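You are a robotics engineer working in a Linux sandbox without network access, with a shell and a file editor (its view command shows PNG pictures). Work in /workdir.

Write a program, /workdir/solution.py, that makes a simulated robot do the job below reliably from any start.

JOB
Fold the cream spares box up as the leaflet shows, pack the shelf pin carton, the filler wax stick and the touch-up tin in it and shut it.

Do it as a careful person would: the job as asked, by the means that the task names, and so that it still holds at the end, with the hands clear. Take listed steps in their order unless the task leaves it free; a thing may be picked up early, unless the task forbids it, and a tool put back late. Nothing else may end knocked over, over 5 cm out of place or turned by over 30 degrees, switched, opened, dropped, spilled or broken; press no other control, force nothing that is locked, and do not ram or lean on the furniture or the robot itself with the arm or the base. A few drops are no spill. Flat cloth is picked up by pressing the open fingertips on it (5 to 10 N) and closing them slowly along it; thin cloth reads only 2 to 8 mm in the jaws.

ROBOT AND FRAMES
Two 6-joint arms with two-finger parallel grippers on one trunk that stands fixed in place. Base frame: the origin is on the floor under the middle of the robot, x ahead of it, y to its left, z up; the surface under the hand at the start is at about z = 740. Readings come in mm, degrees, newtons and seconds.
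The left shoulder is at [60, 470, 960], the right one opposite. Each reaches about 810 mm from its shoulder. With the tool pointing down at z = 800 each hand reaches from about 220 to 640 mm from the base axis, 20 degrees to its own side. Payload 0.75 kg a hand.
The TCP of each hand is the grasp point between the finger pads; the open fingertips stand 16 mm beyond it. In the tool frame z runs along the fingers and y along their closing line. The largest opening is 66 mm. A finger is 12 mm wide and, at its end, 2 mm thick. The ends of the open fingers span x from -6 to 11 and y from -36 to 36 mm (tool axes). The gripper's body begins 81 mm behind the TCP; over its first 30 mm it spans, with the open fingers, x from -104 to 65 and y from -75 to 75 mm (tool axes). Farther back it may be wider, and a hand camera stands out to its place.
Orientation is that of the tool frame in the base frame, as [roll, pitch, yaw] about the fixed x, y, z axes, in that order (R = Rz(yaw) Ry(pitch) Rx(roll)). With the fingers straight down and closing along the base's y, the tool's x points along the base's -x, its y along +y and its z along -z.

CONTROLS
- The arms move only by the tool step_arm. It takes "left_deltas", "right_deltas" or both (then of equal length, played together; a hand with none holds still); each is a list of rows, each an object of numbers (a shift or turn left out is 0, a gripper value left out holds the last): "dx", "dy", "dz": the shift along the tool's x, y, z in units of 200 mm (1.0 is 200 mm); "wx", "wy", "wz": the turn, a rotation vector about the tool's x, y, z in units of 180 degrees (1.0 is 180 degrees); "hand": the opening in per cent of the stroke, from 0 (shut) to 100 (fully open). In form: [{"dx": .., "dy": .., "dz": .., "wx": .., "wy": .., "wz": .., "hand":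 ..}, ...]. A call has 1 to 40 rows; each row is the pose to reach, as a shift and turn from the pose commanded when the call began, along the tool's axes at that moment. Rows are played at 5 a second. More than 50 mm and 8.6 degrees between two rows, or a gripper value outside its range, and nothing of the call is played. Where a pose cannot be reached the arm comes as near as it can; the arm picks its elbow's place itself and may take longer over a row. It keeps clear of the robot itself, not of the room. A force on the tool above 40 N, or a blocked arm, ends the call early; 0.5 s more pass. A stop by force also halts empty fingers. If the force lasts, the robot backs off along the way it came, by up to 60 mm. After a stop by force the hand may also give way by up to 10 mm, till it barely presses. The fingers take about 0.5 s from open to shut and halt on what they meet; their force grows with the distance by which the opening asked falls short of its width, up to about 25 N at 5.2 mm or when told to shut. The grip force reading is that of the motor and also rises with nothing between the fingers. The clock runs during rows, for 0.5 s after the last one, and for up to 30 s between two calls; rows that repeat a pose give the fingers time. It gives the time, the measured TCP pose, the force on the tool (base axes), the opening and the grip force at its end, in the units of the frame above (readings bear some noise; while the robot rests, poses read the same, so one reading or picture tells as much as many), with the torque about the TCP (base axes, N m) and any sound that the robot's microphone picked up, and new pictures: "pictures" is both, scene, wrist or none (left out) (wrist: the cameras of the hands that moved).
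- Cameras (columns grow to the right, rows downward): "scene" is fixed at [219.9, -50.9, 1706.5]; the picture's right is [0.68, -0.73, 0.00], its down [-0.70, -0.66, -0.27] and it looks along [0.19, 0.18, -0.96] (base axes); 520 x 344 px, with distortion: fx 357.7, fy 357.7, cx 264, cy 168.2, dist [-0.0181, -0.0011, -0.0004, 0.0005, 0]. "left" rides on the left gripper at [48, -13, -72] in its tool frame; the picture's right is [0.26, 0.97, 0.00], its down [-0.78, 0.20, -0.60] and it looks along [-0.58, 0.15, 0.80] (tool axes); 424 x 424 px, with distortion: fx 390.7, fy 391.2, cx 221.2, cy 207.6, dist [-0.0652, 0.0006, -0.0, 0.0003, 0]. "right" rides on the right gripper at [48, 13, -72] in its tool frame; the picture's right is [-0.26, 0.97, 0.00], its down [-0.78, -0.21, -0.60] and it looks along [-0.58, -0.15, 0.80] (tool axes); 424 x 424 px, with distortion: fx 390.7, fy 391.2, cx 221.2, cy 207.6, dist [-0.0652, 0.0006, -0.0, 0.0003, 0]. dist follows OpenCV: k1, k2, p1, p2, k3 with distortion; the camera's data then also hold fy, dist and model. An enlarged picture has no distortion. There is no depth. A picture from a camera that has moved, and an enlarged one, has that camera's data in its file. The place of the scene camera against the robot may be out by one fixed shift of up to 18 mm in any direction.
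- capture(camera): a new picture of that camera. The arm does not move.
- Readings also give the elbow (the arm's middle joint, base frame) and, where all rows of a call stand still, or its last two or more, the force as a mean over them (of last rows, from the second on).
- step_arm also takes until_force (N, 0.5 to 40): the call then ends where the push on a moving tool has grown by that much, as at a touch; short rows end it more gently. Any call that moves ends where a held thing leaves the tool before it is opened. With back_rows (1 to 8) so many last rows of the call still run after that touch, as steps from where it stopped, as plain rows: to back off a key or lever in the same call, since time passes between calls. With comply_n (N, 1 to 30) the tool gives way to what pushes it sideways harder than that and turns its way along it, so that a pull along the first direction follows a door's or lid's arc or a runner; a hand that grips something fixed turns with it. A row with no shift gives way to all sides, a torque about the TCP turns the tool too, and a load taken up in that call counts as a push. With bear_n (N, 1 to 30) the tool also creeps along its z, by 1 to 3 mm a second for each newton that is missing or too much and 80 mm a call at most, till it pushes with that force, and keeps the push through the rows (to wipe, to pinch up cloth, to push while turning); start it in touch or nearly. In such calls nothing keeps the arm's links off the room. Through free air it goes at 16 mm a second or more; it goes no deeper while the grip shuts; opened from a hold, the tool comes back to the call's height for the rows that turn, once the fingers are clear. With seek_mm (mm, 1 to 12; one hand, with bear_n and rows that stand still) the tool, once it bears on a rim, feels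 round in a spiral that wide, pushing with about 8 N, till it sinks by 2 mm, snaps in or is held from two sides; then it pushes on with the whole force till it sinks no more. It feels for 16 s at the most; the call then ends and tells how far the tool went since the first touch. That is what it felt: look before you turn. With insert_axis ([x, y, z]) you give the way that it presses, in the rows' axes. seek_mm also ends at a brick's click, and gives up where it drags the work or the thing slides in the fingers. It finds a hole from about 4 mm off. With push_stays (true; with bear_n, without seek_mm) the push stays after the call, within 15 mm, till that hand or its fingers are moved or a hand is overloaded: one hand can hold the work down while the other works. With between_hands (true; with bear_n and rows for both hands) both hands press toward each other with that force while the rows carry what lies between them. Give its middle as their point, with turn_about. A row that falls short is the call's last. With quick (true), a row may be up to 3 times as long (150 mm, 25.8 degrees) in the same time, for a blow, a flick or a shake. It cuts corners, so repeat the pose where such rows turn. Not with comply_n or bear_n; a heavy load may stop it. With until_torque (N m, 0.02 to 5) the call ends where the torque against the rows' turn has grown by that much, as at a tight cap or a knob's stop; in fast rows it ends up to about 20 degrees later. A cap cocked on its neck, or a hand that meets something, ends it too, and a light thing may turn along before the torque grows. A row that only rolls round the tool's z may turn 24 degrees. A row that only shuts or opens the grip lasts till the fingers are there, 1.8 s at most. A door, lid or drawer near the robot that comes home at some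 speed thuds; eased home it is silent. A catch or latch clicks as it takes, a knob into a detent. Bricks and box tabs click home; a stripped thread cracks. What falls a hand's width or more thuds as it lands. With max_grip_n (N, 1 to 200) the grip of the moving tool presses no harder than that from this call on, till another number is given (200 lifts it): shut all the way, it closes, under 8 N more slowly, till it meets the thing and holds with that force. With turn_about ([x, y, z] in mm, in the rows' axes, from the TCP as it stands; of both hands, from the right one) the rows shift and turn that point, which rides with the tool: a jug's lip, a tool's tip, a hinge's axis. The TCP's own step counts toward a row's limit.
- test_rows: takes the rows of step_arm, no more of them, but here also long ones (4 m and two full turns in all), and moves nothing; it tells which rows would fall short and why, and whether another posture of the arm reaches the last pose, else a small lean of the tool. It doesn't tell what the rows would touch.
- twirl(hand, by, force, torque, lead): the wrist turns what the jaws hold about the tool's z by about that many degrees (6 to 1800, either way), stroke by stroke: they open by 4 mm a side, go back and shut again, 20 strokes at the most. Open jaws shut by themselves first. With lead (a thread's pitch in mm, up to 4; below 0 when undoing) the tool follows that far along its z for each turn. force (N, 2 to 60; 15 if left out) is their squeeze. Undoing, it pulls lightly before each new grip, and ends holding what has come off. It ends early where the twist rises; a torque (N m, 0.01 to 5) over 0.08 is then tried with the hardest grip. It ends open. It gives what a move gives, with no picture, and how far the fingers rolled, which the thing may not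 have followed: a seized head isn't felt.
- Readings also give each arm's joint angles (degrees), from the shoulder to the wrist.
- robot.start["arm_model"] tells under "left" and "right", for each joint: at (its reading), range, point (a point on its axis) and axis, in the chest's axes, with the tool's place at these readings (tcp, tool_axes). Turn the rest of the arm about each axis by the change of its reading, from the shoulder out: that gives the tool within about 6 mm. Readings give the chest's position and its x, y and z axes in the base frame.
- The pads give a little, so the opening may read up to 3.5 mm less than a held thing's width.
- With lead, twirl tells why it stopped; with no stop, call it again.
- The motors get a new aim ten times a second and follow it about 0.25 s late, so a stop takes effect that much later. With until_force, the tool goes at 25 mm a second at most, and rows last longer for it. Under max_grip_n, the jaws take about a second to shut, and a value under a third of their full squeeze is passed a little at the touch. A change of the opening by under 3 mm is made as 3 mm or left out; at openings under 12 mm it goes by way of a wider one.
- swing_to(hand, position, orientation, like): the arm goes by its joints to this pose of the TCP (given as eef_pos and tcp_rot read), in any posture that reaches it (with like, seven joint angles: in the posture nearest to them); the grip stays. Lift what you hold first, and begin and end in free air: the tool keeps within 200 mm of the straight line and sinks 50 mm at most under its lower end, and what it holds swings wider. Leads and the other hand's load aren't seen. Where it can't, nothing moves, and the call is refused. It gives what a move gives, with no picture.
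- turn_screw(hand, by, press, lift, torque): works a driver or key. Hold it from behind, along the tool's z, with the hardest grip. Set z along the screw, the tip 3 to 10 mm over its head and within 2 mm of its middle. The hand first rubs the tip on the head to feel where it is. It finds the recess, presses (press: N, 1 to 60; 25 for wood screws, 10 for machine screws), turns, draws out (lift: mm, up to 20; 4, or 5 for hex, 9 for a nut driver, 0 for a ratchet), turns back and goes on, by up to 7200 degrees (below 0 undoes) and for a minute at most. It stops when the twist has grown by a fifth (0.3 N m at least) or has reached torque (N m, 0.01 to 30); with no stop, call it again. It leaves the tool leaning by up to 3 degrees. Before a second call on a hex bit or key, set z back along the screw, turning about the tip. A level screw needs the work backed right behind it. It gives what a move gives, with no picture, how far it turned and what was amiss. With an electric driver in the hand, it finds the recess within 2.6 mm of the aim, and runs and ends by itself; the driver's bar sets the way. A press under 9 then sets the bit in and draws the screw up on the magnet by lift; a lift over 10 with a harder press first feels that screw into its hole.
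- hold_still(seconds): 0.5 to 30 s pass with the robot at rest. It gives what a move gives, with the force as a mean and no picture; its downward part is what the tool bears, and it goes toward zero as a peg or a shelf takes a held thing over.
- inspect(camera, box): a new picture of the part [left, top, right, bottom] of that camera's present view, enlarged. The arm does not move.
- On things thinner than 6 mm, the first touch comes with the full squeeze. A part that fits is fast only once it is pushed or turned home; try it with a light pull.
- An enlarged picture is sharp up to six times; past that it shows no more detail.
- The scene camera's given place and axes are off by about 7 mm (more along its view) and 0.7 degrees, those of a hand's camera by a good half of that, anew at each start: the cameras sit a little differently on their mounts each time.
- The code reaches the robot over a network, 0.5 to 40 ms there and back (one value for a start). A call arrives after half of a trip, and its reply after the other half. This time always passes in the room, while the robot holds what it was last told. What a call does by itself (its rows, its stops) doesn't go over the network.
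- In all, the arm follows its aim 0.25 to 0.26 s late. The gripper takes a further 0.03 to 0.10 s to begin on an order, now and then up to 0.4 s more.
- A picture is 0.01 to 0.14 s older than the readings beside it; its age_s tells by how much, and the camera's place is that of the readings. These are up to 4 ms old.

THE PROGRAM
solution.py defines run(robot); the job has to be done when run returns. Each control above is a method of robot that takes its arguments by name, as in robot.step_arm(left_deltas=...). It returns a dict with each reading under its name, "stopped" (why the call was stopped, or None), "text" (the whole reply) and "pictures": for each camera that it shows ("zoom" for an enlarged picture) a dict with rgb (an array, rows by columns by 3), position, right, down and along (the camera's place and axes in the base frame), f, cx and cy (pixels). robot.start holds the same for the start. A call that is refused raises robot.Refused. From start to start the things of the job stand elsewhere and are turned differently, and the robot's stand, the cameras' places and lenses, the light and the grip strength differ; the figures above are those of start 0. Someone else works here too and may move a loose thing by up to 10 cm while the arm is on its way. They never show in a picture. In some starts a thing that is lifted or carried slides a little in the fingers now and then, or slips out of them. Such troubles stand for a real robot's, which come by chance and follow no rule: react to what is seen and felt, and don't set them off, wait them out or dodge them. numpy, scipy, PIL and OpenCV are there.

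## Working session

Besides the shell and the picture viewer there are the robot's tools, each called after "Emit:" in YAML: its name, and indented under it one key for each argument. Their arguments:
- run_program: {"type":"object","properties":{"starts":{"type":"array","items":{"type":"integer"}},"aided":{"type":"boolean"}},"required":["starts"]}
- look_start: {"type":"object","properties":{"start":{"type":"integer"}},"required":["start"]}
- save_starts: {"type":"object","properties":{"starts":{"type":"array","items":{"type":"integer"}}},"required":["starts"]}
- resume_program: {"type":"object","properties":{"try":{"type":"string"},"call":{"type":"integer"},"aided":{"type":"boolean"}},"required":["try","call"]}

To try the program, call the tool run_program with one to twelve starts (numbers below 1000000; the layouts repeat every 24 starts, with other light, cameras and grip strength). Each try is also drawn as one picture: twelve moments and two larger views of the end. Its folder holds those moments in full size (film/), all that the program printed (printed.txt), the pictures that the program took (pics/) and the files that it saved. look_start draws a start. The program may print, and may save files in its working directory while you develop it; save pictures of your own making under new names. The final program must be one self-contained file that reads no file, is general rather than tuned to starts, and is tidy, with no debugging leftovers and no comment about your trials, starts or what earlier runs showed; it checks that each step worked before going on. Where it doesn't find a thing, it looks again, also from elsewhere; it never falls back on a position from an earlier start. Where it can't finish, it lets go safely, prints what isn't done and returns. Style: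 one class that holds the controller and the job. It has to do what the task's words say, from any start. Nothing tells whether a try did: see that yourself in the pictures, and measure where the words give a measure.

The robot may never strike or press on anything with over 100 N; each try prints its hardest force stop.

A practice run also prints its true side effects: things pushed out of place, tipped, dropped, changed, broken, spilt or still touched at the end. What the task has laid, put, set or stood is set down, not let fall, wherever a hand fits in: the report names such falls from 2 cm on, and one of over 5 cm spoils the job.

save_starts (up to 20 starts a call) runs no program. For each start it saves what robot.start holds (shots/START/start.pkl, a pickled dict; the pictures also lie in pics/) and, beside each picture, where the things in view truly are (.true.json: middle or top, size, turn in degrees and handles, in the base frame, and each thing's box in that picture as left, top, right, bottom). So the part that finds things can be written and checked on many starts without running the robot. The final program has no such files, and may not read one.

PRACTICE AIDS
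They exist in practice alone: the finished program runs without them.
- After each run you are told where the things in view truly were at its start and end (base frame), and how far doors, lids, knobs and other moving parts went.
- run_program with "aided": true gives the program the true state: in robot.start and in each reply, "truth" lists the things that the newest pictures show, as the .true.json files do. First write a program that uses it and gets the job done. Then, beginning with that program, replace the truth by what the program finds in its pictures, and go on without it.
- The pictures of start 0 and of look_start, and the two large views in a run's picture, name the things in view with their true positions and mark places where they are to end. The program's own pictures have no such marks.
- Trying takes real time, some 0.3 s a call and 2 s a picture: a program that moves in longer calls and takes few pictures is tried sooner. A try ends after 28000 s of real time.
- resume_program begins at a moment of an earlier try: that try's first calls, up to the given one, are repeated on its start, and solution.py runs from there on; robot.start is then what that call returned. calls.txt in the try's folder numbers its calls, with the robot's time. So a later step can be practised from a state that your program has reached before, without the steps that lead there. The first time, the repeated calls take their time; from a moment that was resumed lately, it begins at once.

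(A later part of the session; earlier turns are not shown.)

```bash
cd /workdir && cat dev/parts/4_control.py dev/parts/5_sight.py
```

```text
class Failed(Exception):
    """A step of the job did not work."""


class BoxPacker:
    def __init__(self, robot):
        self.robot = robot
        self.readings = robot.start
        self.aim = {hand: self.read_tcp(hand) for hand in SIDE}
        self.offset = {hand: np.zeros(6) for hand in SIDE}
        self.goal = {hand: self.aim[hand] @ TIP for hand in SIDE}
        self.drag = {hand: np.zeros(6) for hand in SIDE}
        self.push = {hand: np.zeros(3) for hand in SIDE}
        self.grip = {hand: 66.0 for hand in SIDE}
        self.mount = {}
        self.scene_fix = np.eye(4)
        self.box = np.eye(4)
        self.angles = dict.fromkeys(list(PANELS)[1:], 0.0)
        self.things = {}
        self.load = {hand: 0.0 for hand in SIDE}
        self.clicks = 0

    def log(self, *a):
        pass

    # ---- readings
    def call(self, control, **arguments):
        reply = getattr(self.robot, control)(**arguments)
        if "left_eef_pos" in reply:
            self.readings = reply
        self.clicks += reply["text"].count("click")
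        return reply

    def read_tcp(self, hand):
        rotation = Rotation.from_euler("xyz", self.readings[hand + "_tcp_rot"], degrees=True)
        return pose(self.readings[hand + "_eef_pos"], rotation.as_matrix())

    def joints(self, hand):
        return solve(hand, self.read_tcp(hand), np.delete(self.readings[hand + "_joint angles"], 2))

    def tcp(self, hand):
        return forward(hand, self.joints(hand) + self.offset[hand])

    def tip(self, hand):
        """Where the fingertips truly are, in the box's frame."""
        return inv(self.box) @ self.tcp(hand) @ TIP

    def opening(self, hand):
        return self.readings[hand + "_gripper_width"]

    def look(self, camera, window=None):
        if window is None:
            return self.call("capture", camera=camera)["pictures"][camera]
        return self.call("inspect", camera=camera, box=[int(v) for v in window])["pictures"]["zoom"]

    # ---- motion
    def swing(self, hand, tip):
        """By the joints to a fingertip pose in the base frame."""
        joints = solve(hand, tip @ inv(TIP))
        aim = forward(hand, joints - self.offset[hand] - SAG * weight_torque(hand, joints))
        self.call("swing_to", hand=hand, position=aim[:3, 3].tolist(), like=np.insert(joints, 2, 0).tolist(),
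                  orientation=Rotation.from_matrix(aim[:3, :3]).as_euler("xyz", degrees=True).tolist())
        self.aim[hand], self.goal[hand], self.drag[hand] = aim, tip, np.zeros(6)

    def aims(self, hand, path):
        """For each row of a path, the TCP pose to command so that the soft joints end up there."""
        joints = solve(hand, self.goal[hand] @ inv(TIP), self.joints(hand) + self.offset[hand])
        drag = self.drag[hand]
        for tip, push, _ in path:
            before, joints = joints, solve(hand, tip @ inv(TIP), joints)
            weight = weight_torque(hand, joints)
            stiction = STICTION + LOAD_STICTION * abs(weight)
            drag = np.clip(drag + 4 * (joints - before), -stiction, stiction)
            _, points, joint_axes = linkage(hand, joints)
            load = (joint_axes * np.cross(tip[:3, 3] - points, push / 1000)).sum(1)
            yield forward(hand, joints - self.offset[hand] - SAG * weight + drag + SOFTNESS * load), drag

    def play(self, paths, **options):
        """Plays rows of (fingertip pose, push, opening) in the base frame."""
        count, first = max(len(path) for path in paths.values()), 0
        while first < count:
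            parts = {hand: [path[min(i, len(path) - 1)] for i in range(first, min(first + 40, count))]
                     for hand, path in paths.items()}
            aims = {hand: list(self.aims(hand, part)) for hand, part in parts.items()}
            reply = self.call("step_arm", **options, **{
                hand + "_deltas": [delta(inv(self.aim[hand]) @ aim, row[2]) for (aim, _), row in zip(aims[hand], part)]
                for hand, part in parts.items()})
            stop = reply["stopped"] or ("a pose was out of reach" if "out of reach" in reply["text"] else "")
            stop_row = re.search(r"row (\d+)", stop)
            played = int(stop_row[1]) if stop_row else min(40, count - first)
            for hand, part in parts.items():
                self.goal[hand], self.push[hand], self.grip[hand] = part[played - 1]
                self.aim[hand], self.drag[hand] = aims[hand][played - 1]
                if stop:
                    self.aim[hand] = self.read_tcp(hand)
            if any(self.opening(hand) < self.load[hand] - 8 for hand in paths):
                stop = "the thing slipped out of the fingers"
            if stop and "left the tool" not in stop:
                for hand in paths:
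                    self.goal[hand], self.push[hand] = self.tcp(hand) @ TIP, 0 * Z
                raise Failed(stop)
            first += played

    def line(self, hand, *waypoints, speed=150.0, grip=None, push=None):
        """Rows through waypoints in the box's frame; grip and push hold one value for all or one for each."""
        rows = [(self.goal[hand], self.push[hand], self.grip[hand] if grip is None or np.ndim(grip) else grip)]
        pushes = np.broadcast_to(rows[0][1] if push is None else np.array(push) @ self.box[:3, :3].T, (len(waypoints), 3))
        grips = np.broadcast_to(rows[0][2] if grip is None else grip, len(waypoints))
        for waypoint, force, opening in zip(waypoints, pushes, grips):
            (a, pushed, opened), b = rows[-1], self.box @ waypoint
            count = max(5 * norm(b[:3, 3] - a[:3, 3]) / speed, norm(rotvec(a[:3, :3].T @ b[:3, :3])) / 7,
                        norm(force - pushed) / 2.5, 1)
            for share in np.linspace(0, 1, int(np.ceil(count - 1e-6)) + 1)[1:]:
                rows.append((blend(a, b, share), pushed + share * (force - pushed), opened + share * (opening - opened)))
        return rows[1:]

    def move(self, hand, *waypoints, speed=150.0, grip=None, push=None, **options):
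        return self.play({hand: self.line(hand, *waypoints, speed=speed, grip=grip, push=push)}, **options)

    def at(self, hand):
        return inv(self.box) @ self.goal[hand]

    def shift(self, hand, step=(0, 0, 0), **options):
        return self.move(hand, pose(step) @ self.at(hand), **options)

    def wait(self, seconds):
        self.call("hold_still", seconds=seconds)

    def travel(self, hand, tip):
        """The fingertips go straight to a pose while the wrist turns the way its joints allow."""
        start, end = self.goal[hand], self.box @ tip
        a, b = solve(hand, start @ inv(TIP)), solve(hand, end @ inv(TIP))
        way = [pose(start[:3, 3] + s * (end - start)[:3, 3], forward(hand, a + s * (b - a))[:3, :3])
               for s in np.linspace(0, 1, int(norm(b[3:] - a[3:]) / 20) + 3)[1:]]
        self.move(hand, *[inv(self.box) @ t for t in way], speed=220)

    def gate(self, hand, tip):
        """The pose moved out to this hand's side, where the wrist can turn clear of the box."""
        return pose(SIDE[hand] * max(GATE - SIDE[hand] * tip[0, 3], 0) * X) @ tip

    def hover(self, hand, tip, height=110):
        """Goes to a place above this pose; from rest it comes in sideways, already turned."""
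        above, now = pose((*tip[:2, 3], height), tip[:3, :3]), self.at(hand)
        if SIDE[hand] * now[0, 3] > GATE and now[2, 3] > 150:
            self.swing(hand, self.box @ pose(max(100 - height, 0) * Z) @ self.gate(hand, above))
            self.move(hand, above, speed=220)
            return
        if now[2, 3] < height - 5:
            self.shift(hand, (height - now[2, 3]) * Z)
        self.travel(hand, above)

    def park(self, hand, x=330):
        self.swing(hand, pose((x, -450 * SIDE[hand], 990), axes(-Z, -X)))

    def withdraw(self, hand, height=100):
        """Rises, leaves sideways and rests where the hand's camera watches the box."""
        watch = square(TRAY_X) @ pose((320 * SIDE[hand], 20, 230), lean(hand, 0, 72))
        if np.allclose(self.goal[hand], watch):
            return
        now = self.at(hand)
        above = pose(max(height - now[2, 3], 0) * Z) @ now
        self.move(hand, now, above, self.gate(hand, above), push=0 * Z)
        self.swing(hand, watch)
        if self.grip[hand] < 66:
            self.shift(hand, grip=66)

    def let_go(self):
        for hand in SIDE:
            try:
                self.shift(hand, push=0 * Z)
                self.shift(hand, grip=min(max(self.opening(hand) + 8, 26), 66), max_grip_n=200)
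                self.withdraw(hand, 125)
            except (Failed, self.robot.Refused) as trouble:
                print(f"The {hand} hand could not withdraw: {trouble}")

    def press(self, hand, place, rotation, force=18.0, height=110):
        """Holds the card down with the shut fingertips."""
        tip = standing(place, rotation)
        self.hover(hand, tip, height)
        self.move(hand, self.at(hand), self.at(hand), pose(10 * Z) @ tip, grip=0)
        self.move(hand, tip, tip, speed=20, push=[0 * Z, -force * Z])

    def unpress(self, hand):
        self.move(hand, self.at(hand), pose(10 * Z) @ self.at(hand), push=0 * Z, speed=40)

    # ---- finding the blank
    def find_blank(self):
        picture = self.look("scene")
        camera = self.scene_fix @ camera_pose(picture)
        step, low, high, half = 4.0, vec(-200, -700), vec(950, 700), 80
        view = top_view(picture, camera, pose((0, 0, TABLE + CARD)), low, high, step)[..., 1].astype(np.float32)
        best = -np.inf
        for yaw in range(-180, 180, 3):
            shape = np.zeros((2 * half + 1, 2 * half + 1), np.float32)
            cv2.fillPoly(shape, [(OUTLINE @ turn(Z, yaw)[:2, :2].T / step + half).round().astype(np.int32)], 1)
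            rim = cv2.dilate(shape, np.ones((9, 9))) - shape
            band = shape - cv2.erode(shape, np.ones((9, 9)))
            _, score, _, at = cv2.minMaxLoc(cv2.matchTemplate(view, band / band.sum() - rim / rim.sum(), cv2.TM_CCORR))
            if score > best:
                best, self.box = score, pose((*(low + step * (np.array(at) + half)), TABLE), turn(Z, yaw))
        self.log("blank", best, self.box[:3, 3], rotvec(self.box[:3, :3]))
        return picture

    def survey_poses(self, hand):
        """Fingertip poses from which this hand's camera sees the blank from well-spread directions."""
        g = SIDE[hand]
        for heading, roll, pitch, u, v, distance in ((5, -18, 0, 30, 40, 330), (10, 20, 12, 60, 20, 250),
                                                     (55, 0, -20, 50, 30, 340), (70, -28, 12, 50, 60, 260),
                                                     (95, 28, 10, 50, 30, 330), (135, 0, 0, 40, 60, 280)):
            for ease in np.linspace(1, 0, 6):
                rotation = turn(Z, g * heading) @ turn(X, g * roll * ease) @ turn(Y, -pitch * ease) @ axes(-Z, -X)
                camera = pose(rotation=rotation) @ inv(TIP) @ self.mount[hand]
                target = apply(self.box, (g * (u + 90 * (1 - ease)), v, 0))
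                tip = pose(target - distance * camera[:3, 2] - camera[:3, 3], rotation)
                tip[0, 3] = np.clip(tip[0, 3], 250, 540)
                tip[2, 3] = max(tip[2, 3], TABLE + 90)
                joints = solve(hand, tip @ inv(TIP))
                if 230 < stretch(hand, tip @ inv(TIP)) < 585 and 20 < joints[4] < 120 and abs(joints[5]) < 170:
                    yield tip
                    break

    def calibrate(self):
        """Finds the joints' offsets, the cameras' mounts and the blank's place from pictures of the blank."""
        views, brightest = [], {}
        for hand in SIDE:
            shots = []
            for tip in list(self.survey_poses(hand)):
                try:
                    self.swing(hand, tip)
                except self.robot.Refused:
                    continue
                shots.append((self.joints(hand), self.look(hand)))
            self.park(hand)
            image = np.max([grey(picture) for _, picture in shots], 0)
            level, _ = split_level(np.concatenate([grey(picture) for _, picture in shots]))
            hidden = cv2.dilate((image < 0.6 * level).astype(np.uint8), np.ones((9, 9))) > 0
            brightest[hand] = shots[0][1], image
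            for joints, picture in shots:
                camera = aim_camera(picture, inv(self.box) @ camera_pose(picture), hidden)
                camera, information, count, share = refine_camera(picture, camera, BLANK_EDGES, hidden,
                                                                  (30, 20, 12, 8, 5, 3, 3))
                self.log(hand, joints, count, share)
                if count > 100 and share > 0.85:
                    spread = inv(information + 1e-6 * np.eye(6)) + np.diag([0.3, 0.3, 0.3, 0.06, 0.06, 0.06]) ** 2
                    views.append((hand, joints, camera, np.linalg.cholesky(inv(spread)).T))
        box, mounts, fingers = self.box, dict(self.mount), {}
        edges = finger_edges(66)

        def adopt(x):
            self.box = nudge(box, vec(x[24], x[25], x[27], 0, 0, x[26]))
            for i, hand in enumerate(SIDE):
                self.offset[hand] = x[12 * i:12 * i + 6].copy()
                self.mount[hand] = nudge(mounts[hand], x[12 * i + 6:12 * i + 12])

        def misfit(x):
            adopt(x)
            errors = [x / np.r_[np.tile([1.5, 0.5, 0.7, 3, 3, 3, 6, 6, 8, 0.4, 0.4, 0.4], 2), 30, 30, 5, 1.0]]
            for hand, joints, camera, weight in views:
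                gap = inv(self.box @ camera) @ forward(hand, joints + self.offset[hand]) @ self.mount[hand]
                errors.append(weight @ np.r_[gap[:3, 3], rotvec(gap[:3, :3])])
            for hand, (target, normal, ok) in fingers.items():
                seen = project(brightest[hand][0], self.mount[hand], edges[:, 0])
                errors.append(((seen - target) * normal).sum(1)[ok] / 1.5)
            return np.concatenate(errors)

        fit = least_squares(misfit, np.zeros(28), loss="soft_l1", f_scale=2)
        for reach in (14, 4):
            adopt(fit.x)
            for hand, (picture, image) in brightest.items():
                fingers[hand] = find_edges(picture, image, self.mount[hand], edges, reach, 10)
            fit = least_squares(misfit, fit.x, loss="soft_l1", f_scale=2)
            self.log("cal", fit.cost, fit.x, [f[2].sum() for f in fingers.values()])
        adopt(fit.x)

    def survey(self):
        for hand in SIDE:
            self.mount[hand] = inv(self.read_tcp(hand)) @ camera_pose(self.robot.start["pictures"][hand])
        for hand in SIDE:
            self.park(hand)
        picture = self.find_blank()
        rough = inv(self.box) @ camera_pose(picture)
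        self.calibrate()
        corners = project(picture, rough, BLANK_EDGES[:, 0])
        zoom = self.look("scene", np.r_[np.maximum(corners.min(0) - 8, 0),
                                        np.minimum(corners.max(0) + 8, picture["rgb"].shape[1::-1])])
        self.scene_zoom, self.scene_rough, self.scene_picture = zoom, rough, picture
        self.scene_fix = self.box @ rough @ inv(camera_pose(picture))
        self.far = apply(self.box, BLANK_EDGES[:, 0])[:, 0].max() + 40

    def thing(self, name):
        """Where a thing was last seen, in the box's frame."""
        return inv(self.box) @ self.things[name]
```

```bash
cd /workdir && cat dev/parts/6_things.py dev/parts/7_fold.py dev/parts/8_run.py
```

```text
    # ---- moving the things
    def room(self, hand, tip, opening, obstacles):
        """How much a fingertip pose has to spare, in mm or degrees, in each respect that limits it."""
        points = apply(tip, np.vstack([GRIPPER_BODY, finger_points(opening, range(0, 60, 8))]))
        tcp, (x, _, z) = self.box @ tip @ inv(TIP), apply(self.box, points).T
        joints, reach = solve(hand, tcp), stretch(hand, tcp)
        return np.r_[585 - reach, reach - 190, joints - JOINT_LOW - 5, JOINT_HIGH - joints - 5, joints[4] - 15,
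                     np.maximum(x - 182, z - 840).min(),
                     (max(self.far, tcp[0, 3] + 40) + 0.7 * (z - TABLE) - x).min(),
                     3 * (obstacles.query(points, distance_upper_bound=30)[0].min() - 1)]

    def plan_transfer(self, name, places, slants):
        """The hand, its hold on the thing, its opening and the place that leave the most room, if any will do."""
        cloud = np.vstack([apply(panel_pose(panel, self.angles), panel_points(panel)) for panel in PANELS]
                          + [apply(self.thing(other), thing_points(other)) for other in self.things if other != name])
        obstacles, width = cKDTree(cloud[cloud[:, 2] > CARD]), THINGS[name][0][1]
        least, best = np.inf, None
        for hand, heading, (tilt, cant), slack in product(SIDE, range(0, 360, 30 if is_round(name) else 180), slants, (24, 10)):
            opening = min(width + slack, 66)
            hold = standing((2.5 if cant else 4) * Z, point(heading, 90 - tilt, 180) @ turn(X, cant), opening)
            taking = np.r_[self.room(hand, self.thing(name) @ hold, opening, obstacles), slack - 8, 20 - abs(cant),
                           5 * (13 - hold[2, 3])]
            for place in places if taking.min() > 0 else []:
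                place = place @ pose(rotation=turn(Z, -heading))
                room = np.r_[taking, self.room(hand, place @ hold, width + 4, obstacles)]
                cost = np.exp(-room / 10).sum() + norm((place - self.thing(name))[:3, 3]) / 1000
                if room.min() > 0 and cost < least:
                    least, best = cost, (hand, hold, opening, place)
        return best

    def transfer(self, name, hand, hold, opening, place):
        """Takes a thing and sets it down at a place; returns at once if it is no longer where it was seen."""
        width, seen = THINGS[name][0][1], self.thing(name)
        self.hover(hand, seen @ hold @ pose(20 * X), 80)
        if not self.sight_thing(name, hand) or abs(apply(self.thing(name) - seen, 40 * X)).max() > 12:
            return
        start, end = self.thing(name) @ hold, place @ hold
        self.move(hand, pose(60 * Z) @ start, pose(25 * Z) @ start, grip=opening)
        self.move(hand, start, speed=40)
        self.move(hand, start, start, start, grip=0, max_grip_n=8)
        if abs(self.opening(hand) - width) > 7:
            raise Failed(f"the fingers missed the {name}")
        self.load[hand] = width
        lift = pose((80 if max(self.angles.values()) > 10 else 28) * Z)
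        try:
            self.move(hand, lift @ start, speed=100)
            self.travel(hand, self.gate(hand, lift @ end) if norm(place[:2, 3]) < 100 else lift @ end)
            self.move(hand, lift @ end, pose(8 * Z) @ end, speed=110)
            self.move(hand, pose(-Z) @ end, speed=20)
            self.things[name] = self.box @ place
        except Failed:
            if self.opening(hand) > width - 8:
                self.hover(hand, start, (lift @ start)[2, 3])
                self.move(hand, start, speed=40)
            raise
        finally:
            self.load[hand] = 0.0
        self.shift(hand, grip=width + 4, max_grip_n=200)
        self.shift(hand, 20 * Z, speed=50)

    def work_area(self):
        """The outlines that the blank will cover on its way, each with the margin to be kept round it."""
        def hull(*frames):
            return cv2.convexHull(np.vstack([OUTLINE @ f[:2, :2].T + f[:2, 3] for f in frames]).astype(np.float32))

        return [(hull(square(FLAT_X), square(FRONT_X)), 45)] + [
            (hull(blend(self.box, square(FLAT_X), share)), 0) for share in np.linspace(0.2, 1, 5)]

    def space_at(self, name, frame):
        """How far a thing at this frame is from being in the way."""
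        corners = cv2.convexHull(apply(frame, thing_points(name))[:, :2].astype(np.float32))[:, 0]
        return min(-cv2.pointPolygonTest(outline, corner.tolist(), True) - margin
                   for outline, margin in self.work_area() for corner in corners)

    def set_aside(self, name):
        side, places = "left" if self.things[name][1, 3] > 0 else "right", []
        others = [frame[:3, 3] for other, frame in self.things.items() if other != name]
        for spot in lattice((330, 300, TABLE), (530, 420, TABLE), 40) * vec(1, -SIDE[side], 1):
            frames = [pose(spot, turn(Z, yaw) @ axes(Z, spot - shoulder(side))) for yaw in (-90, 90)]
            if self.space_at(name, frames[0]) > 15 and all(norm(spot - o) > 100 for o in others) and self.is_table(spot):
                places += [inv(self.box) @ frame for frame in frames]
        plan = self.plan_transfer(name, places, list(product((-40, -20, 0, 20, 40), (-15, 0, 15))))
        if plan is None:
            raise Failed(f"there is no way to move the {name}")
        self.transfer(name, *plan)

    def is_clear(self, name):
        self.find_thing(name)
        return self.space_at(name, self.things[name]) > 0

    def pack(self, name):
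        plan = self.plan_transfer(name, [pose((THINGS[name][1], 4, CARD), turn(Z, 90))], [(18, 0)])
        if plan is None:
            self.set_aside(name)
        else:
            self.transfer(name, *plan)

    def is_packed(self, name):
        self.find_thing(name)
        return (abs(apply(self.thing(name), thing_points(name)) - 4 * Y) < vec(75, 48, 60)).all()

    # ---- moving the box
    def is_square(self, x, slack=6.0):
        self.locate()
        gap = inv(self.box) @ square(x)
        return norm(gap[:2, 3]) < slack and abs(rotvec(gap[:3, :3])[2]) < slack / 3

    def drag_blank(self):
        """Slides the flat blank under both hands till it lies square before the robot."""
        gap, tips, paths = inv(self.box) @ square(FLAT_X), {}, {}
        gap[2, 3] = 0
        for hand, g in SIDE.items():
            self.press(hand, vec(g * 112, 84, CARD), gap[:3, :3] @ lean(hand, 10, 60), 12)
            tips[hand] = self.at(hand)
        count = int(max(norm(apply(gap, tip[:3, 3]) - tip[:3, 3]) for tip in tips.values()) / 12) + 2
        for hand, tip in tips.items():
            way = [pose(apply(blend(np.eye(4), gap, s), tip[:3, 3]), tip[:3, :3]) for s in np.linspace(0, 1, count)]
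            pull = 5 * unit(way[-1][:3, 3] - way[-2][:3, 3])
            paths[hand] = self.line(hand, *way, way[-1], push=pull - 12 * Z)
        self.play(paths)
        self.play({hand: self.line(hand, self.at(hand), pose(15 * Z) @ self.at(hand), push=0 * Z) for hand in SIDE})
        self.box = self.box @ gap

    def carry_box(self, hand, x):
        """Slides the box by what this hand pinches till it lies square."""
        gap = inv(self.box) @ square(x)
        gap[2, 3] = 0
        self.move(hand, gap @ self.at(hand), speed=80)
        self.box = self.box @ gap

    def ear_grip(self, wall, lag):
        ear = panel_pose("right back ear", {"back wall": wall, "right back ear": 90})
        return pose(apply(ear, (36, 27, 0)), turn(X, wall - lag) @ axes(-Z, -Y))

    def take_back_ear(self, lag):
        tip = self.ear_grip(self.angles["back wall"], lag)
        self.hover("right", tip, 100)
        self.move("right", pose(30 * Z) @ tip, grip=36)
        self.move("right", tip, speed=60)
        self.shift("right", grip=0)

    def carry_by_ear(self, x):
        self.take_back_ear(30)
        self.carry_box("right", x)
        self.shift("right", grip=30)

    @contextmanager
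    def holding_front_wall(self, hand, force=12.0):
        """The inner finger stays close to the wall, and the gripper's body clear of the lid."""
        tip = pose((15 * SIDE[hand], -54, 11), lean(hand, 90, 90, 90))
        way = [pose(step) @ tip for step in ((0, -45, 62), (0, -25, 62), (0, -25, 5))]
        self.hover(hand, way[0], way[0][2, 3])
        self.move(hand, *way[1:], grip=66, speed=100)
        try:
            self.move(hand, pose(-12 * Y) @ tip, tip, grip=[34, 10], speed=40)
            self.shift(hand, grip=0)
            self.shift(hand, push=-force * Z)
            self.locate()
            yield
        finally:
            self.shift(hand, push=0 * Z)
            self.shift(hand, grip=20)
            self.move(hand, way[2], grip=[66], speed=30)
            self.move(hand, way[1], way[0], speed=100)

    def carry_tray(self):
        with self.holding_front_wall("right", 0):
            self.carry_box("right", TRAY_X)

    # ---- creasing
    def slope(self, name):
        return np.degrees(np.arccos(np.clip(panel_pose(name, self.angles)[2, 2], -1, 1)))

    def is_bent(self, name, least):
        self.locate(name)
        return self.angles[name] > least

    def pry(self, hand, name, edge, rotation, top, force):
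        """Raises a flat flap by friction on its edge; edge(angle) is the frame of that edge, x outward."""
        points = finger_points(22) @ rotation.T
        points = points[points[:, 2] < points[:, 2].min() + 1]
        ahead = points @ edge(0)[:3, 0]
        contact = points[ahead < ahead.min() + 0.3].mean(0)
        contact[2] = points[:, 2].min() + CARD / 2

        def place(angle, out, up=0.0):
            return pose(apply(edge(angle), (out, 0, 0)) - contact + up * Z, rotation)

        def push(angle, share=1.0):
            return edge(angle)[:3, :3] @ vec(-force, 0, share * crease_force(name, angle, panel_length(name)))

        self.move(hand, place(0, 10, 25), place(0, 8, 7), grip=22)
        self.move(hand, place(0, 5, 1), place(0, 3), speed=15)
        sink = np.clip(self.tip(hand)[2, 3] - place(0, 3)[2, 3], -0.5, 2.5)
        self.move(hand, place(0, -1.5, -sink), speed=12)
        holder = OTHER[hand]
        hold = self.push[holder] @ self.box[:3, :3]
        self.play({hand: self.line(hand, self.at(hand), push=push(0) - 1.5 * Z),
                   holder: self.line(holder, self.at(holder), push=hold - 0.45 * push(0))})
        angles = np.r_[1.5, 3, 4.5, 6, np.linspace(8, top, int(top / 6) + 1)]
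        self.move(hand, *[place(a, -1.5) for a in angles], push=list(map(push, angles)))
        self.wait(6)
        angles = top * np.linspace(1, 0.45, 5)
        self.move(hand, *[place(a, -1.5) for a in angles], push=[push(a, 2 * a / top - 1) for a in angles])
        self.play({hand: self.line(hand, place(angles[-1], 0), place(angles[-1], 10), push=0 * Z, speed=40),
                   holder: self.line(holder, self.at(holder), push=hold)})

    def raise_flap(self, hand, name, edge, rotation, tops, force):
        self.hover(hand, pose(edge(0)[:3, 3], rotation), 80)
        self.locate()
        for top in tops * 3:
            if self.slope(name) > 8:
                break
            self.pry(hand, name, edge, rotation, top, force)
            self.locate(name)
        if self.slope(name) <= 8:
            raise Failed(f"the {name} would not lift")

    def sweep(self, hand, name, edge, rotation, start, top, overlap=10, effort=1.0):
        """Folds a raised flap on to top with the shut fingertips, holds it there and lets it spring back."""
        lever = (panel_length(name) - overlap + 1) / effort

        def place(angle, out=0.0):
            tip = touch(edge(angle) @ pose(out * X), rotation(angle), overlap)
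            tip[2, 3] = max(tip[2, 3], standing(Z, rotation(angle))[2, 3])
            return tip

        def force(angle, share=1.0):
            return edge(angle)[:3, :3] @ vec(-3 if angle < 50 else 0, 0, crease_force(name, angle, lever)) * share

        self.move(hand, place(start - 6, 18), grip=0)
        self.move(hand, place(start - 6), place(start), speed=50)
        angles = np.linspace(start, top, int((top - start) / 9) + 2)
        self.move(hand, *map(place, angles), push=[force(a) for a in angles])
        self.wait(8)
        angles = np.linspace(top, 0.45 * top, int(top / 20) + 1)
        self.move(hand, *map(place, angles), push=[force(a, max(2 * a / top - 1.3, 0)) for a in angles])

    def crease_back_ear(self, hand):
        name, holder = hand + " back ear", OTHER[hand]
        edge = rim(name, 25 * SIDE[hand])
        self.press(holder, vec(30 * SIDE[holder], 80, CARD), lean(holder, 55, 60))
        self.raise_flap(hand, name, edge, lean(hand, 0, 76, -90), [45], 11)
        self.sweep(hand, name, edge, lambda a: lean(hand, 0, 60, -90), self.angles[name], 170)

    def lift_back_wall(self, top, lag):
        """Stands the back wall up by its right ear, and keeps hold of it."""
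        self.take_back_ear(lag)
        self.move("right", *[self.ear_grip(a, lag) for a in np.linspace(self.angles["back wall"], top, 12)], push=-9 * Z)
        self.angles["back wall"] = top

    def crease_back_wall(self):
        self.press("left", vec(-45, 10, CARD), lean("left", 45, 60))
        self.locate()
        self.lift_back_wall(72, 30)
        self.wait(5)
        self.move("right", *[self.ear_grip(a, 30) for a in (64, 56, 48, 40)], push=0 * Z)
        self.shift("right", grip=30)

    def crease_front_wall(self):
        edge = rim("front wall", -65)
        self.press("right", vec(-48, 0, CARD), lean("right", -20, 52, -28), 22)
        self.raise_flap("left", "front wall", edge, point(90, 73, 90), [11, 50], 12)
        self.unpress("right")
        self.press("right", vec(-20, 22, CARD), lean("right", -16, 67, -48), 22, 30)
        self.locate()
        first, last = pose(rotation=point(90, 72, 90)), pose(rotation=turn(Y, -45) @ point(90, 93, 89))
        self.sweep("left", "front wall", edge, lambda a: blend(first, last, np.interp(a, (40, 120), (0, 1)))[:3, :3],
                   self.angles["front wall"], 146)

    def crease_front_ear(self, hand):
        name, holder = hand + " front ear", OTHER[hand]
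        edge, start = rim(name, -20 * SIDE[hand], {"front wall": 86}), self.angles[name] - 9

        def rotation(angle):
            return turn(np.cross(edge(angle)[:3, 2], Z), 22) @ lean(hand, 45, 90)

        self.press(holder, vec(125 * SIDE[holder], 0, CARD), lean(holder, 10, 55))
        self.locate()
        self.hover(hand, touch(edge(start - 7), rotation(start)), 90)
        self.sweep(hand, name, edge, rotation, start, 158)
        edge, upright = rim("front wall", 60 * SIDE[hand]), turn(X, 20) @ lean(hand, 45, 90)
        self.hover(hand, touch(edge(65), upright), 80)
        self.move(hand, touch(edge(65), upright), touch(edge(90), upright), speed=50, push=[0 * Y, 2 * Y])
        self.move(hand, touch(edge(75), upright), push=0 * Y)

    # ---- the sides
    def crease_side(self, hand):
        name, holder = hand + " inner wall", OTHER[hand]

        def edge(outer, rolled):
            return pose(-5 * Y) @ panel_pose(name, side_angles(hand, outer, rolled)) @ pose(panel_length(name) * X)

        self.press(holder, vec(32 * SIDE[holder], -6, CARD), lean(holder, 30, 71, 75))
        if self.slope(name) < 55:
            self.raise_flap(hand, name, lambda a: edge(0, a), lean(hand, 0, 78, -90), [45], 11)
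            self.sweep(hand, name, lambda a: edge(np.clip(a - 30, 0, 90), a - np.clip(a - 30, 0, 90)),
                       lambda a: lean(hand, 0, np.interp(a, (40, 100), (55, 42)), -90), self.slope(name), 135, 20, 0.4)
            self.shift(hand, 30 * SIDE[hand] * X)

    def roll_side(self, hand):
        """One fingertip rolls the inner wall over the ears while the other backs the outer wall; then they pinch."""
        name, g = hand + " inner wall", SIDE[hand]
        tips, grips, pushes = [], [], []
        for angle in np.r_[np.arange(70, 180, 10), np.arange(180, 241, 6)]:
            outer = min(angle - 30, 90)
            wall = panel_pose(name, side_angles(hand, outer, angle - outer))
            rotation = turn(X, 10) @ lean(hand, 0, np.interp(angle, (190, 240), (78, 90)), 90)
            contact = apply(wall, (40, 0, -CARD / 2)) - 9 * Y
            grips.append(min(94.7 - g * contact[0] + np.interp(angle, (120, 165, 185), (60, 14, 0)), 62))
            tips.append(pose(contact + grips[-1] / 2 * rotation[:, 1] * np.sign(g * rotation[0, 1]), rotation))
            pushes.append(wall[:3, 2] * np.interp(angle, (80, 150), (0, 2.5)))

        def straddle(opening):
            return pose((g * (94.7 - opening / 2), -5, 9), rotation)

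        self.travel(hand, pose(35 * g * X) @ tips[0])
        self.locate(hand + " outer wall")
        self.move(hand, pose(15 * g * X) @ tips[0], tips[0], grip=62)
        self.move(hand, *tips, grip=grips, push=pushes)
        self.move(hand, straddle(34), grip=[34], push=0 * Z, speed=40)
        self.move(hand, *map(straddle, (28, 22, 16, 10, 10)), grip=[28, 22, 15, 6, 0])
        self.shift(hand, push=-27 * Z)
        self.shift(hand, push=0 * Z)
        self.shift(hand, grip=30)

    def seat_side(self, hand):
        """Presses on the wall's top till its tabs click into the base."""
        for v in (-22, 0, -35):
            if self.is_locked(hand):
                return
            self.press(hand, vec(SIDE[hand] * 88, v, 64.5), turn(X, 10) @ lean(hand, 15, 90), 25, 85)
            self.unpress(hand)

    def is_locked(self, hand):
        return self.clicks >= (2 if hand == "left" else 4)

    def fold_side(self, hand):
        self.crease_side(hand)
        if hand == "left":
            self.unpress("right")
            self.lift_back_wall(88, 54)
        self.roll_side(hand)
        if hand == "left":
            self.shift("right", grip=30, push=0 * Z)
        self.rest()
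        self.locate()
        self.seat_side(hand)

    # ---- the lid
    def crease_tuck(self):
        def grip(angle, out=0.0):
            flap = panel_pose("tuck flap", {**TRAY, "tuck flap": angle})
            return flap @ pose((29, 54 + out, 0), turn(Z, -15) @ axes(-Y, X))

        start = self.angles["tuck flap"]
        with self.holding_front_wall("right"):
            self.hover("left", grip(start, 100), grip(start)[2, 3])
            self.move("left", grip(start, 40), grip(start), grip=60, speed=80)
            self.shift("left", grip=0)
            self.move("left", *map(grip, np.linspace(start, 112, 17)))
            self.wait(8)
            self.move("left", *map(grip, np.linspace(112, 64, 8)))
            self.move("left", grip(64), grip(64), grip(64, 100), grip=25)

    def crease_wing(self, hand):
        """One fingertip folds the wing over while the other backs the lid."""
        name, rotation = hand + " lid wing", lean(hand, 0, 28)

        def rows(angles):
            points = [apply(panel_pose(name, {**TRAY, name: a}), (41, 0, -CARD / 2)) for a in angles]
            grips = [np.clip(56.5 - p[1] + np.interp(a, (75, 110), (18, 0)), 0, 62) for a, p in zip(angles, points)]
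            return [pose((p[0], p[1] + g / 2, 114), rotation) for p, g in zip(points, grips)], grips

        with self.holding_front_wall(OTHER[hand]):
            tips, grips = rows(np.linspace(0, 153, 18))
            self.hover(hand, pose((50 * SIDE[hand], 25, 0)) @ tips[0], 114)
            self.move(hand, self.at(hand), self.at(hand), pose(25 * Y) @ tips[0], grip=grips[0])
            self.move(hand, *tips, grip=grips)
            self.wait(8)
            tips, grips = rows(np.linspace(145, 75, 8))
            self.move(hand, *tips, grip=grips)
            self.shift(hand, 70 * SIDE[hand] * X)

    def shut_lid(self):
        """The open fingers straddle the lid's front edge and bend the tuck flap in while they lower the lid."""
        tips, grips, pushes = [], [], []
        for lid, tuck in [(0, a) for a in range(55, 105, 8)] + [(a, 114) for a in range(4, 77, 4)]:
            angles = {**TRAY, "lid": lid, "tuck flap": tuck}
            top, flap = panel_pose("lid", angles), panel_pose("tuck flap", angles)
            rotation = point(90, np.interp(lid, (0, 48, 76), (72, 86, 58)), 90)
            across = rotation[:, 1] * np.sign(rotation[1, 1])
            contact = apply(flap, (32, 20, -CARD / 2))
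            span = (apply(top, (0, 0, -CARD / 2)) - contact) @ top[:3, 2] / (across @ top[:3, 2])
            grips.append(span + np.interp(lid, (0, 12), (10, 0)))
            tips.append(pose(contact + grips[-1] / 2 * across, rotation))
            pushes.append(np.interp(tuck, (60, 110), (0, 4)) * flap[:3, 2] + np.interp(lid, (0, 20), (0, 5)) * top[:3, 2])
        self.press("right", vec(90.5, 0, 64), lean("right", 0, 45, -90), 22, 85)
        self.locate()
        self.hover("left", tips[0], tips[0][2, 3] + 25)
        self.move("left", *tips, grip=grips, push=pushes)
        heel = contact + grips[-1] * across
        way = [pose(heel - s * 8 * Z, point(90, 58 + 32 * s, 90)) for s in np.linspace(0, 1, 5)[1:]]
        self.move("left", *[t @ pose(-grips[-1] / 2 * across @ rotation) for t in way], push=-6 * Z)
        self.shift("left", 40 * Z, push=0 * Z)
        self.withdraw("left")
        if not self.is_bent("lid", 60) or not self.is_bent("tuck flap", 80):
            raise Failed("the tuck flap did not go in")
        self.press("left", vec(-20, -35, 63), point(90, 80, 90), 12)
        self.wait(10)

    # ---- the job
    def rest(self):
        for hand in SIDE:
            self.withdraw(hand)

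    def steps(self):
        """Each step's name, what does it and what tells that it is done."""
        def crease(name, least, action, *arguments):
            return "fold the " + name, partial(action, *arguments), partial(self.is_bent, name, least)

        def slide(x):
            return "slide the box into reach", partial(self.carry_by_ear, x), partial(self.is_square, x, 9)

        straighten = "straighten the box", self.carry_tray, partial(self.is_square, TRAY_X, 14)
        return [*[("move aside the " + n, partial(self.set_aside, n), partial(self.is_clear, n)) for n in THINGS],
                ("lay the blank square", self.drag_blank, partial(self.is_square, FLAT_X)),
                *[crease(hand + " back ear", 78, self.crease_back_ear, hand) for hand in SIDE],
                crease("back wall", 27, self.crease_back_wall),
                slide(FRONT_X),
                crease("front wall", 76, self.crease_front_wall),
                *[crease(hand + " front ear", 78, self.crease_front_ear, hand) for hand in SIDE],
                slide(TRAY_X),
                *[(f"lock the {h} side", partial(self.fold_side, h), partial(self.is_locked, h)) for h in SIDE],
                straighten,
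                *[("pack the " + n, partial(self.pack, n), partial(self.is_packed, n)) for n in THINGS],
                crease("tuck flap", 48, self.crease_tuck),
                *[crease(hand + " lid wing", 80, self.crease_wing, hand) for hand in SIDE],
                straighten,
                ("shut the lid", self.shut_lid, partial(self.is_bent, "lid", 84))]

    def attempt(self, name, action, done):
        for _ in range(4):
            if done():
                return
            try:
                action()
                self.rest()
            except (Failed, self.robot.Refused) as trouble:
                print(f"Trouble while trying to {name}: {trouble}")
                self.let_go()
        if not done():
            raise Failed("could not " + name)

    def work(self):
        steps = self.steps()
        try:
            self.survey()
            self.rest()
            while steps:
                self.attempt(*steps[0])
                steps.pop(0)
        except (Failed, self.robot.Refused) as trouble:
            self.let_go()
            print(f"Stopped: {trouble}. Not done: {'; '.join(step[0] for step in steps)}.")
        else:
            print("The box is folded, packed and shut.")


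def run(robot):
    BoxPacker(robot).work()
```

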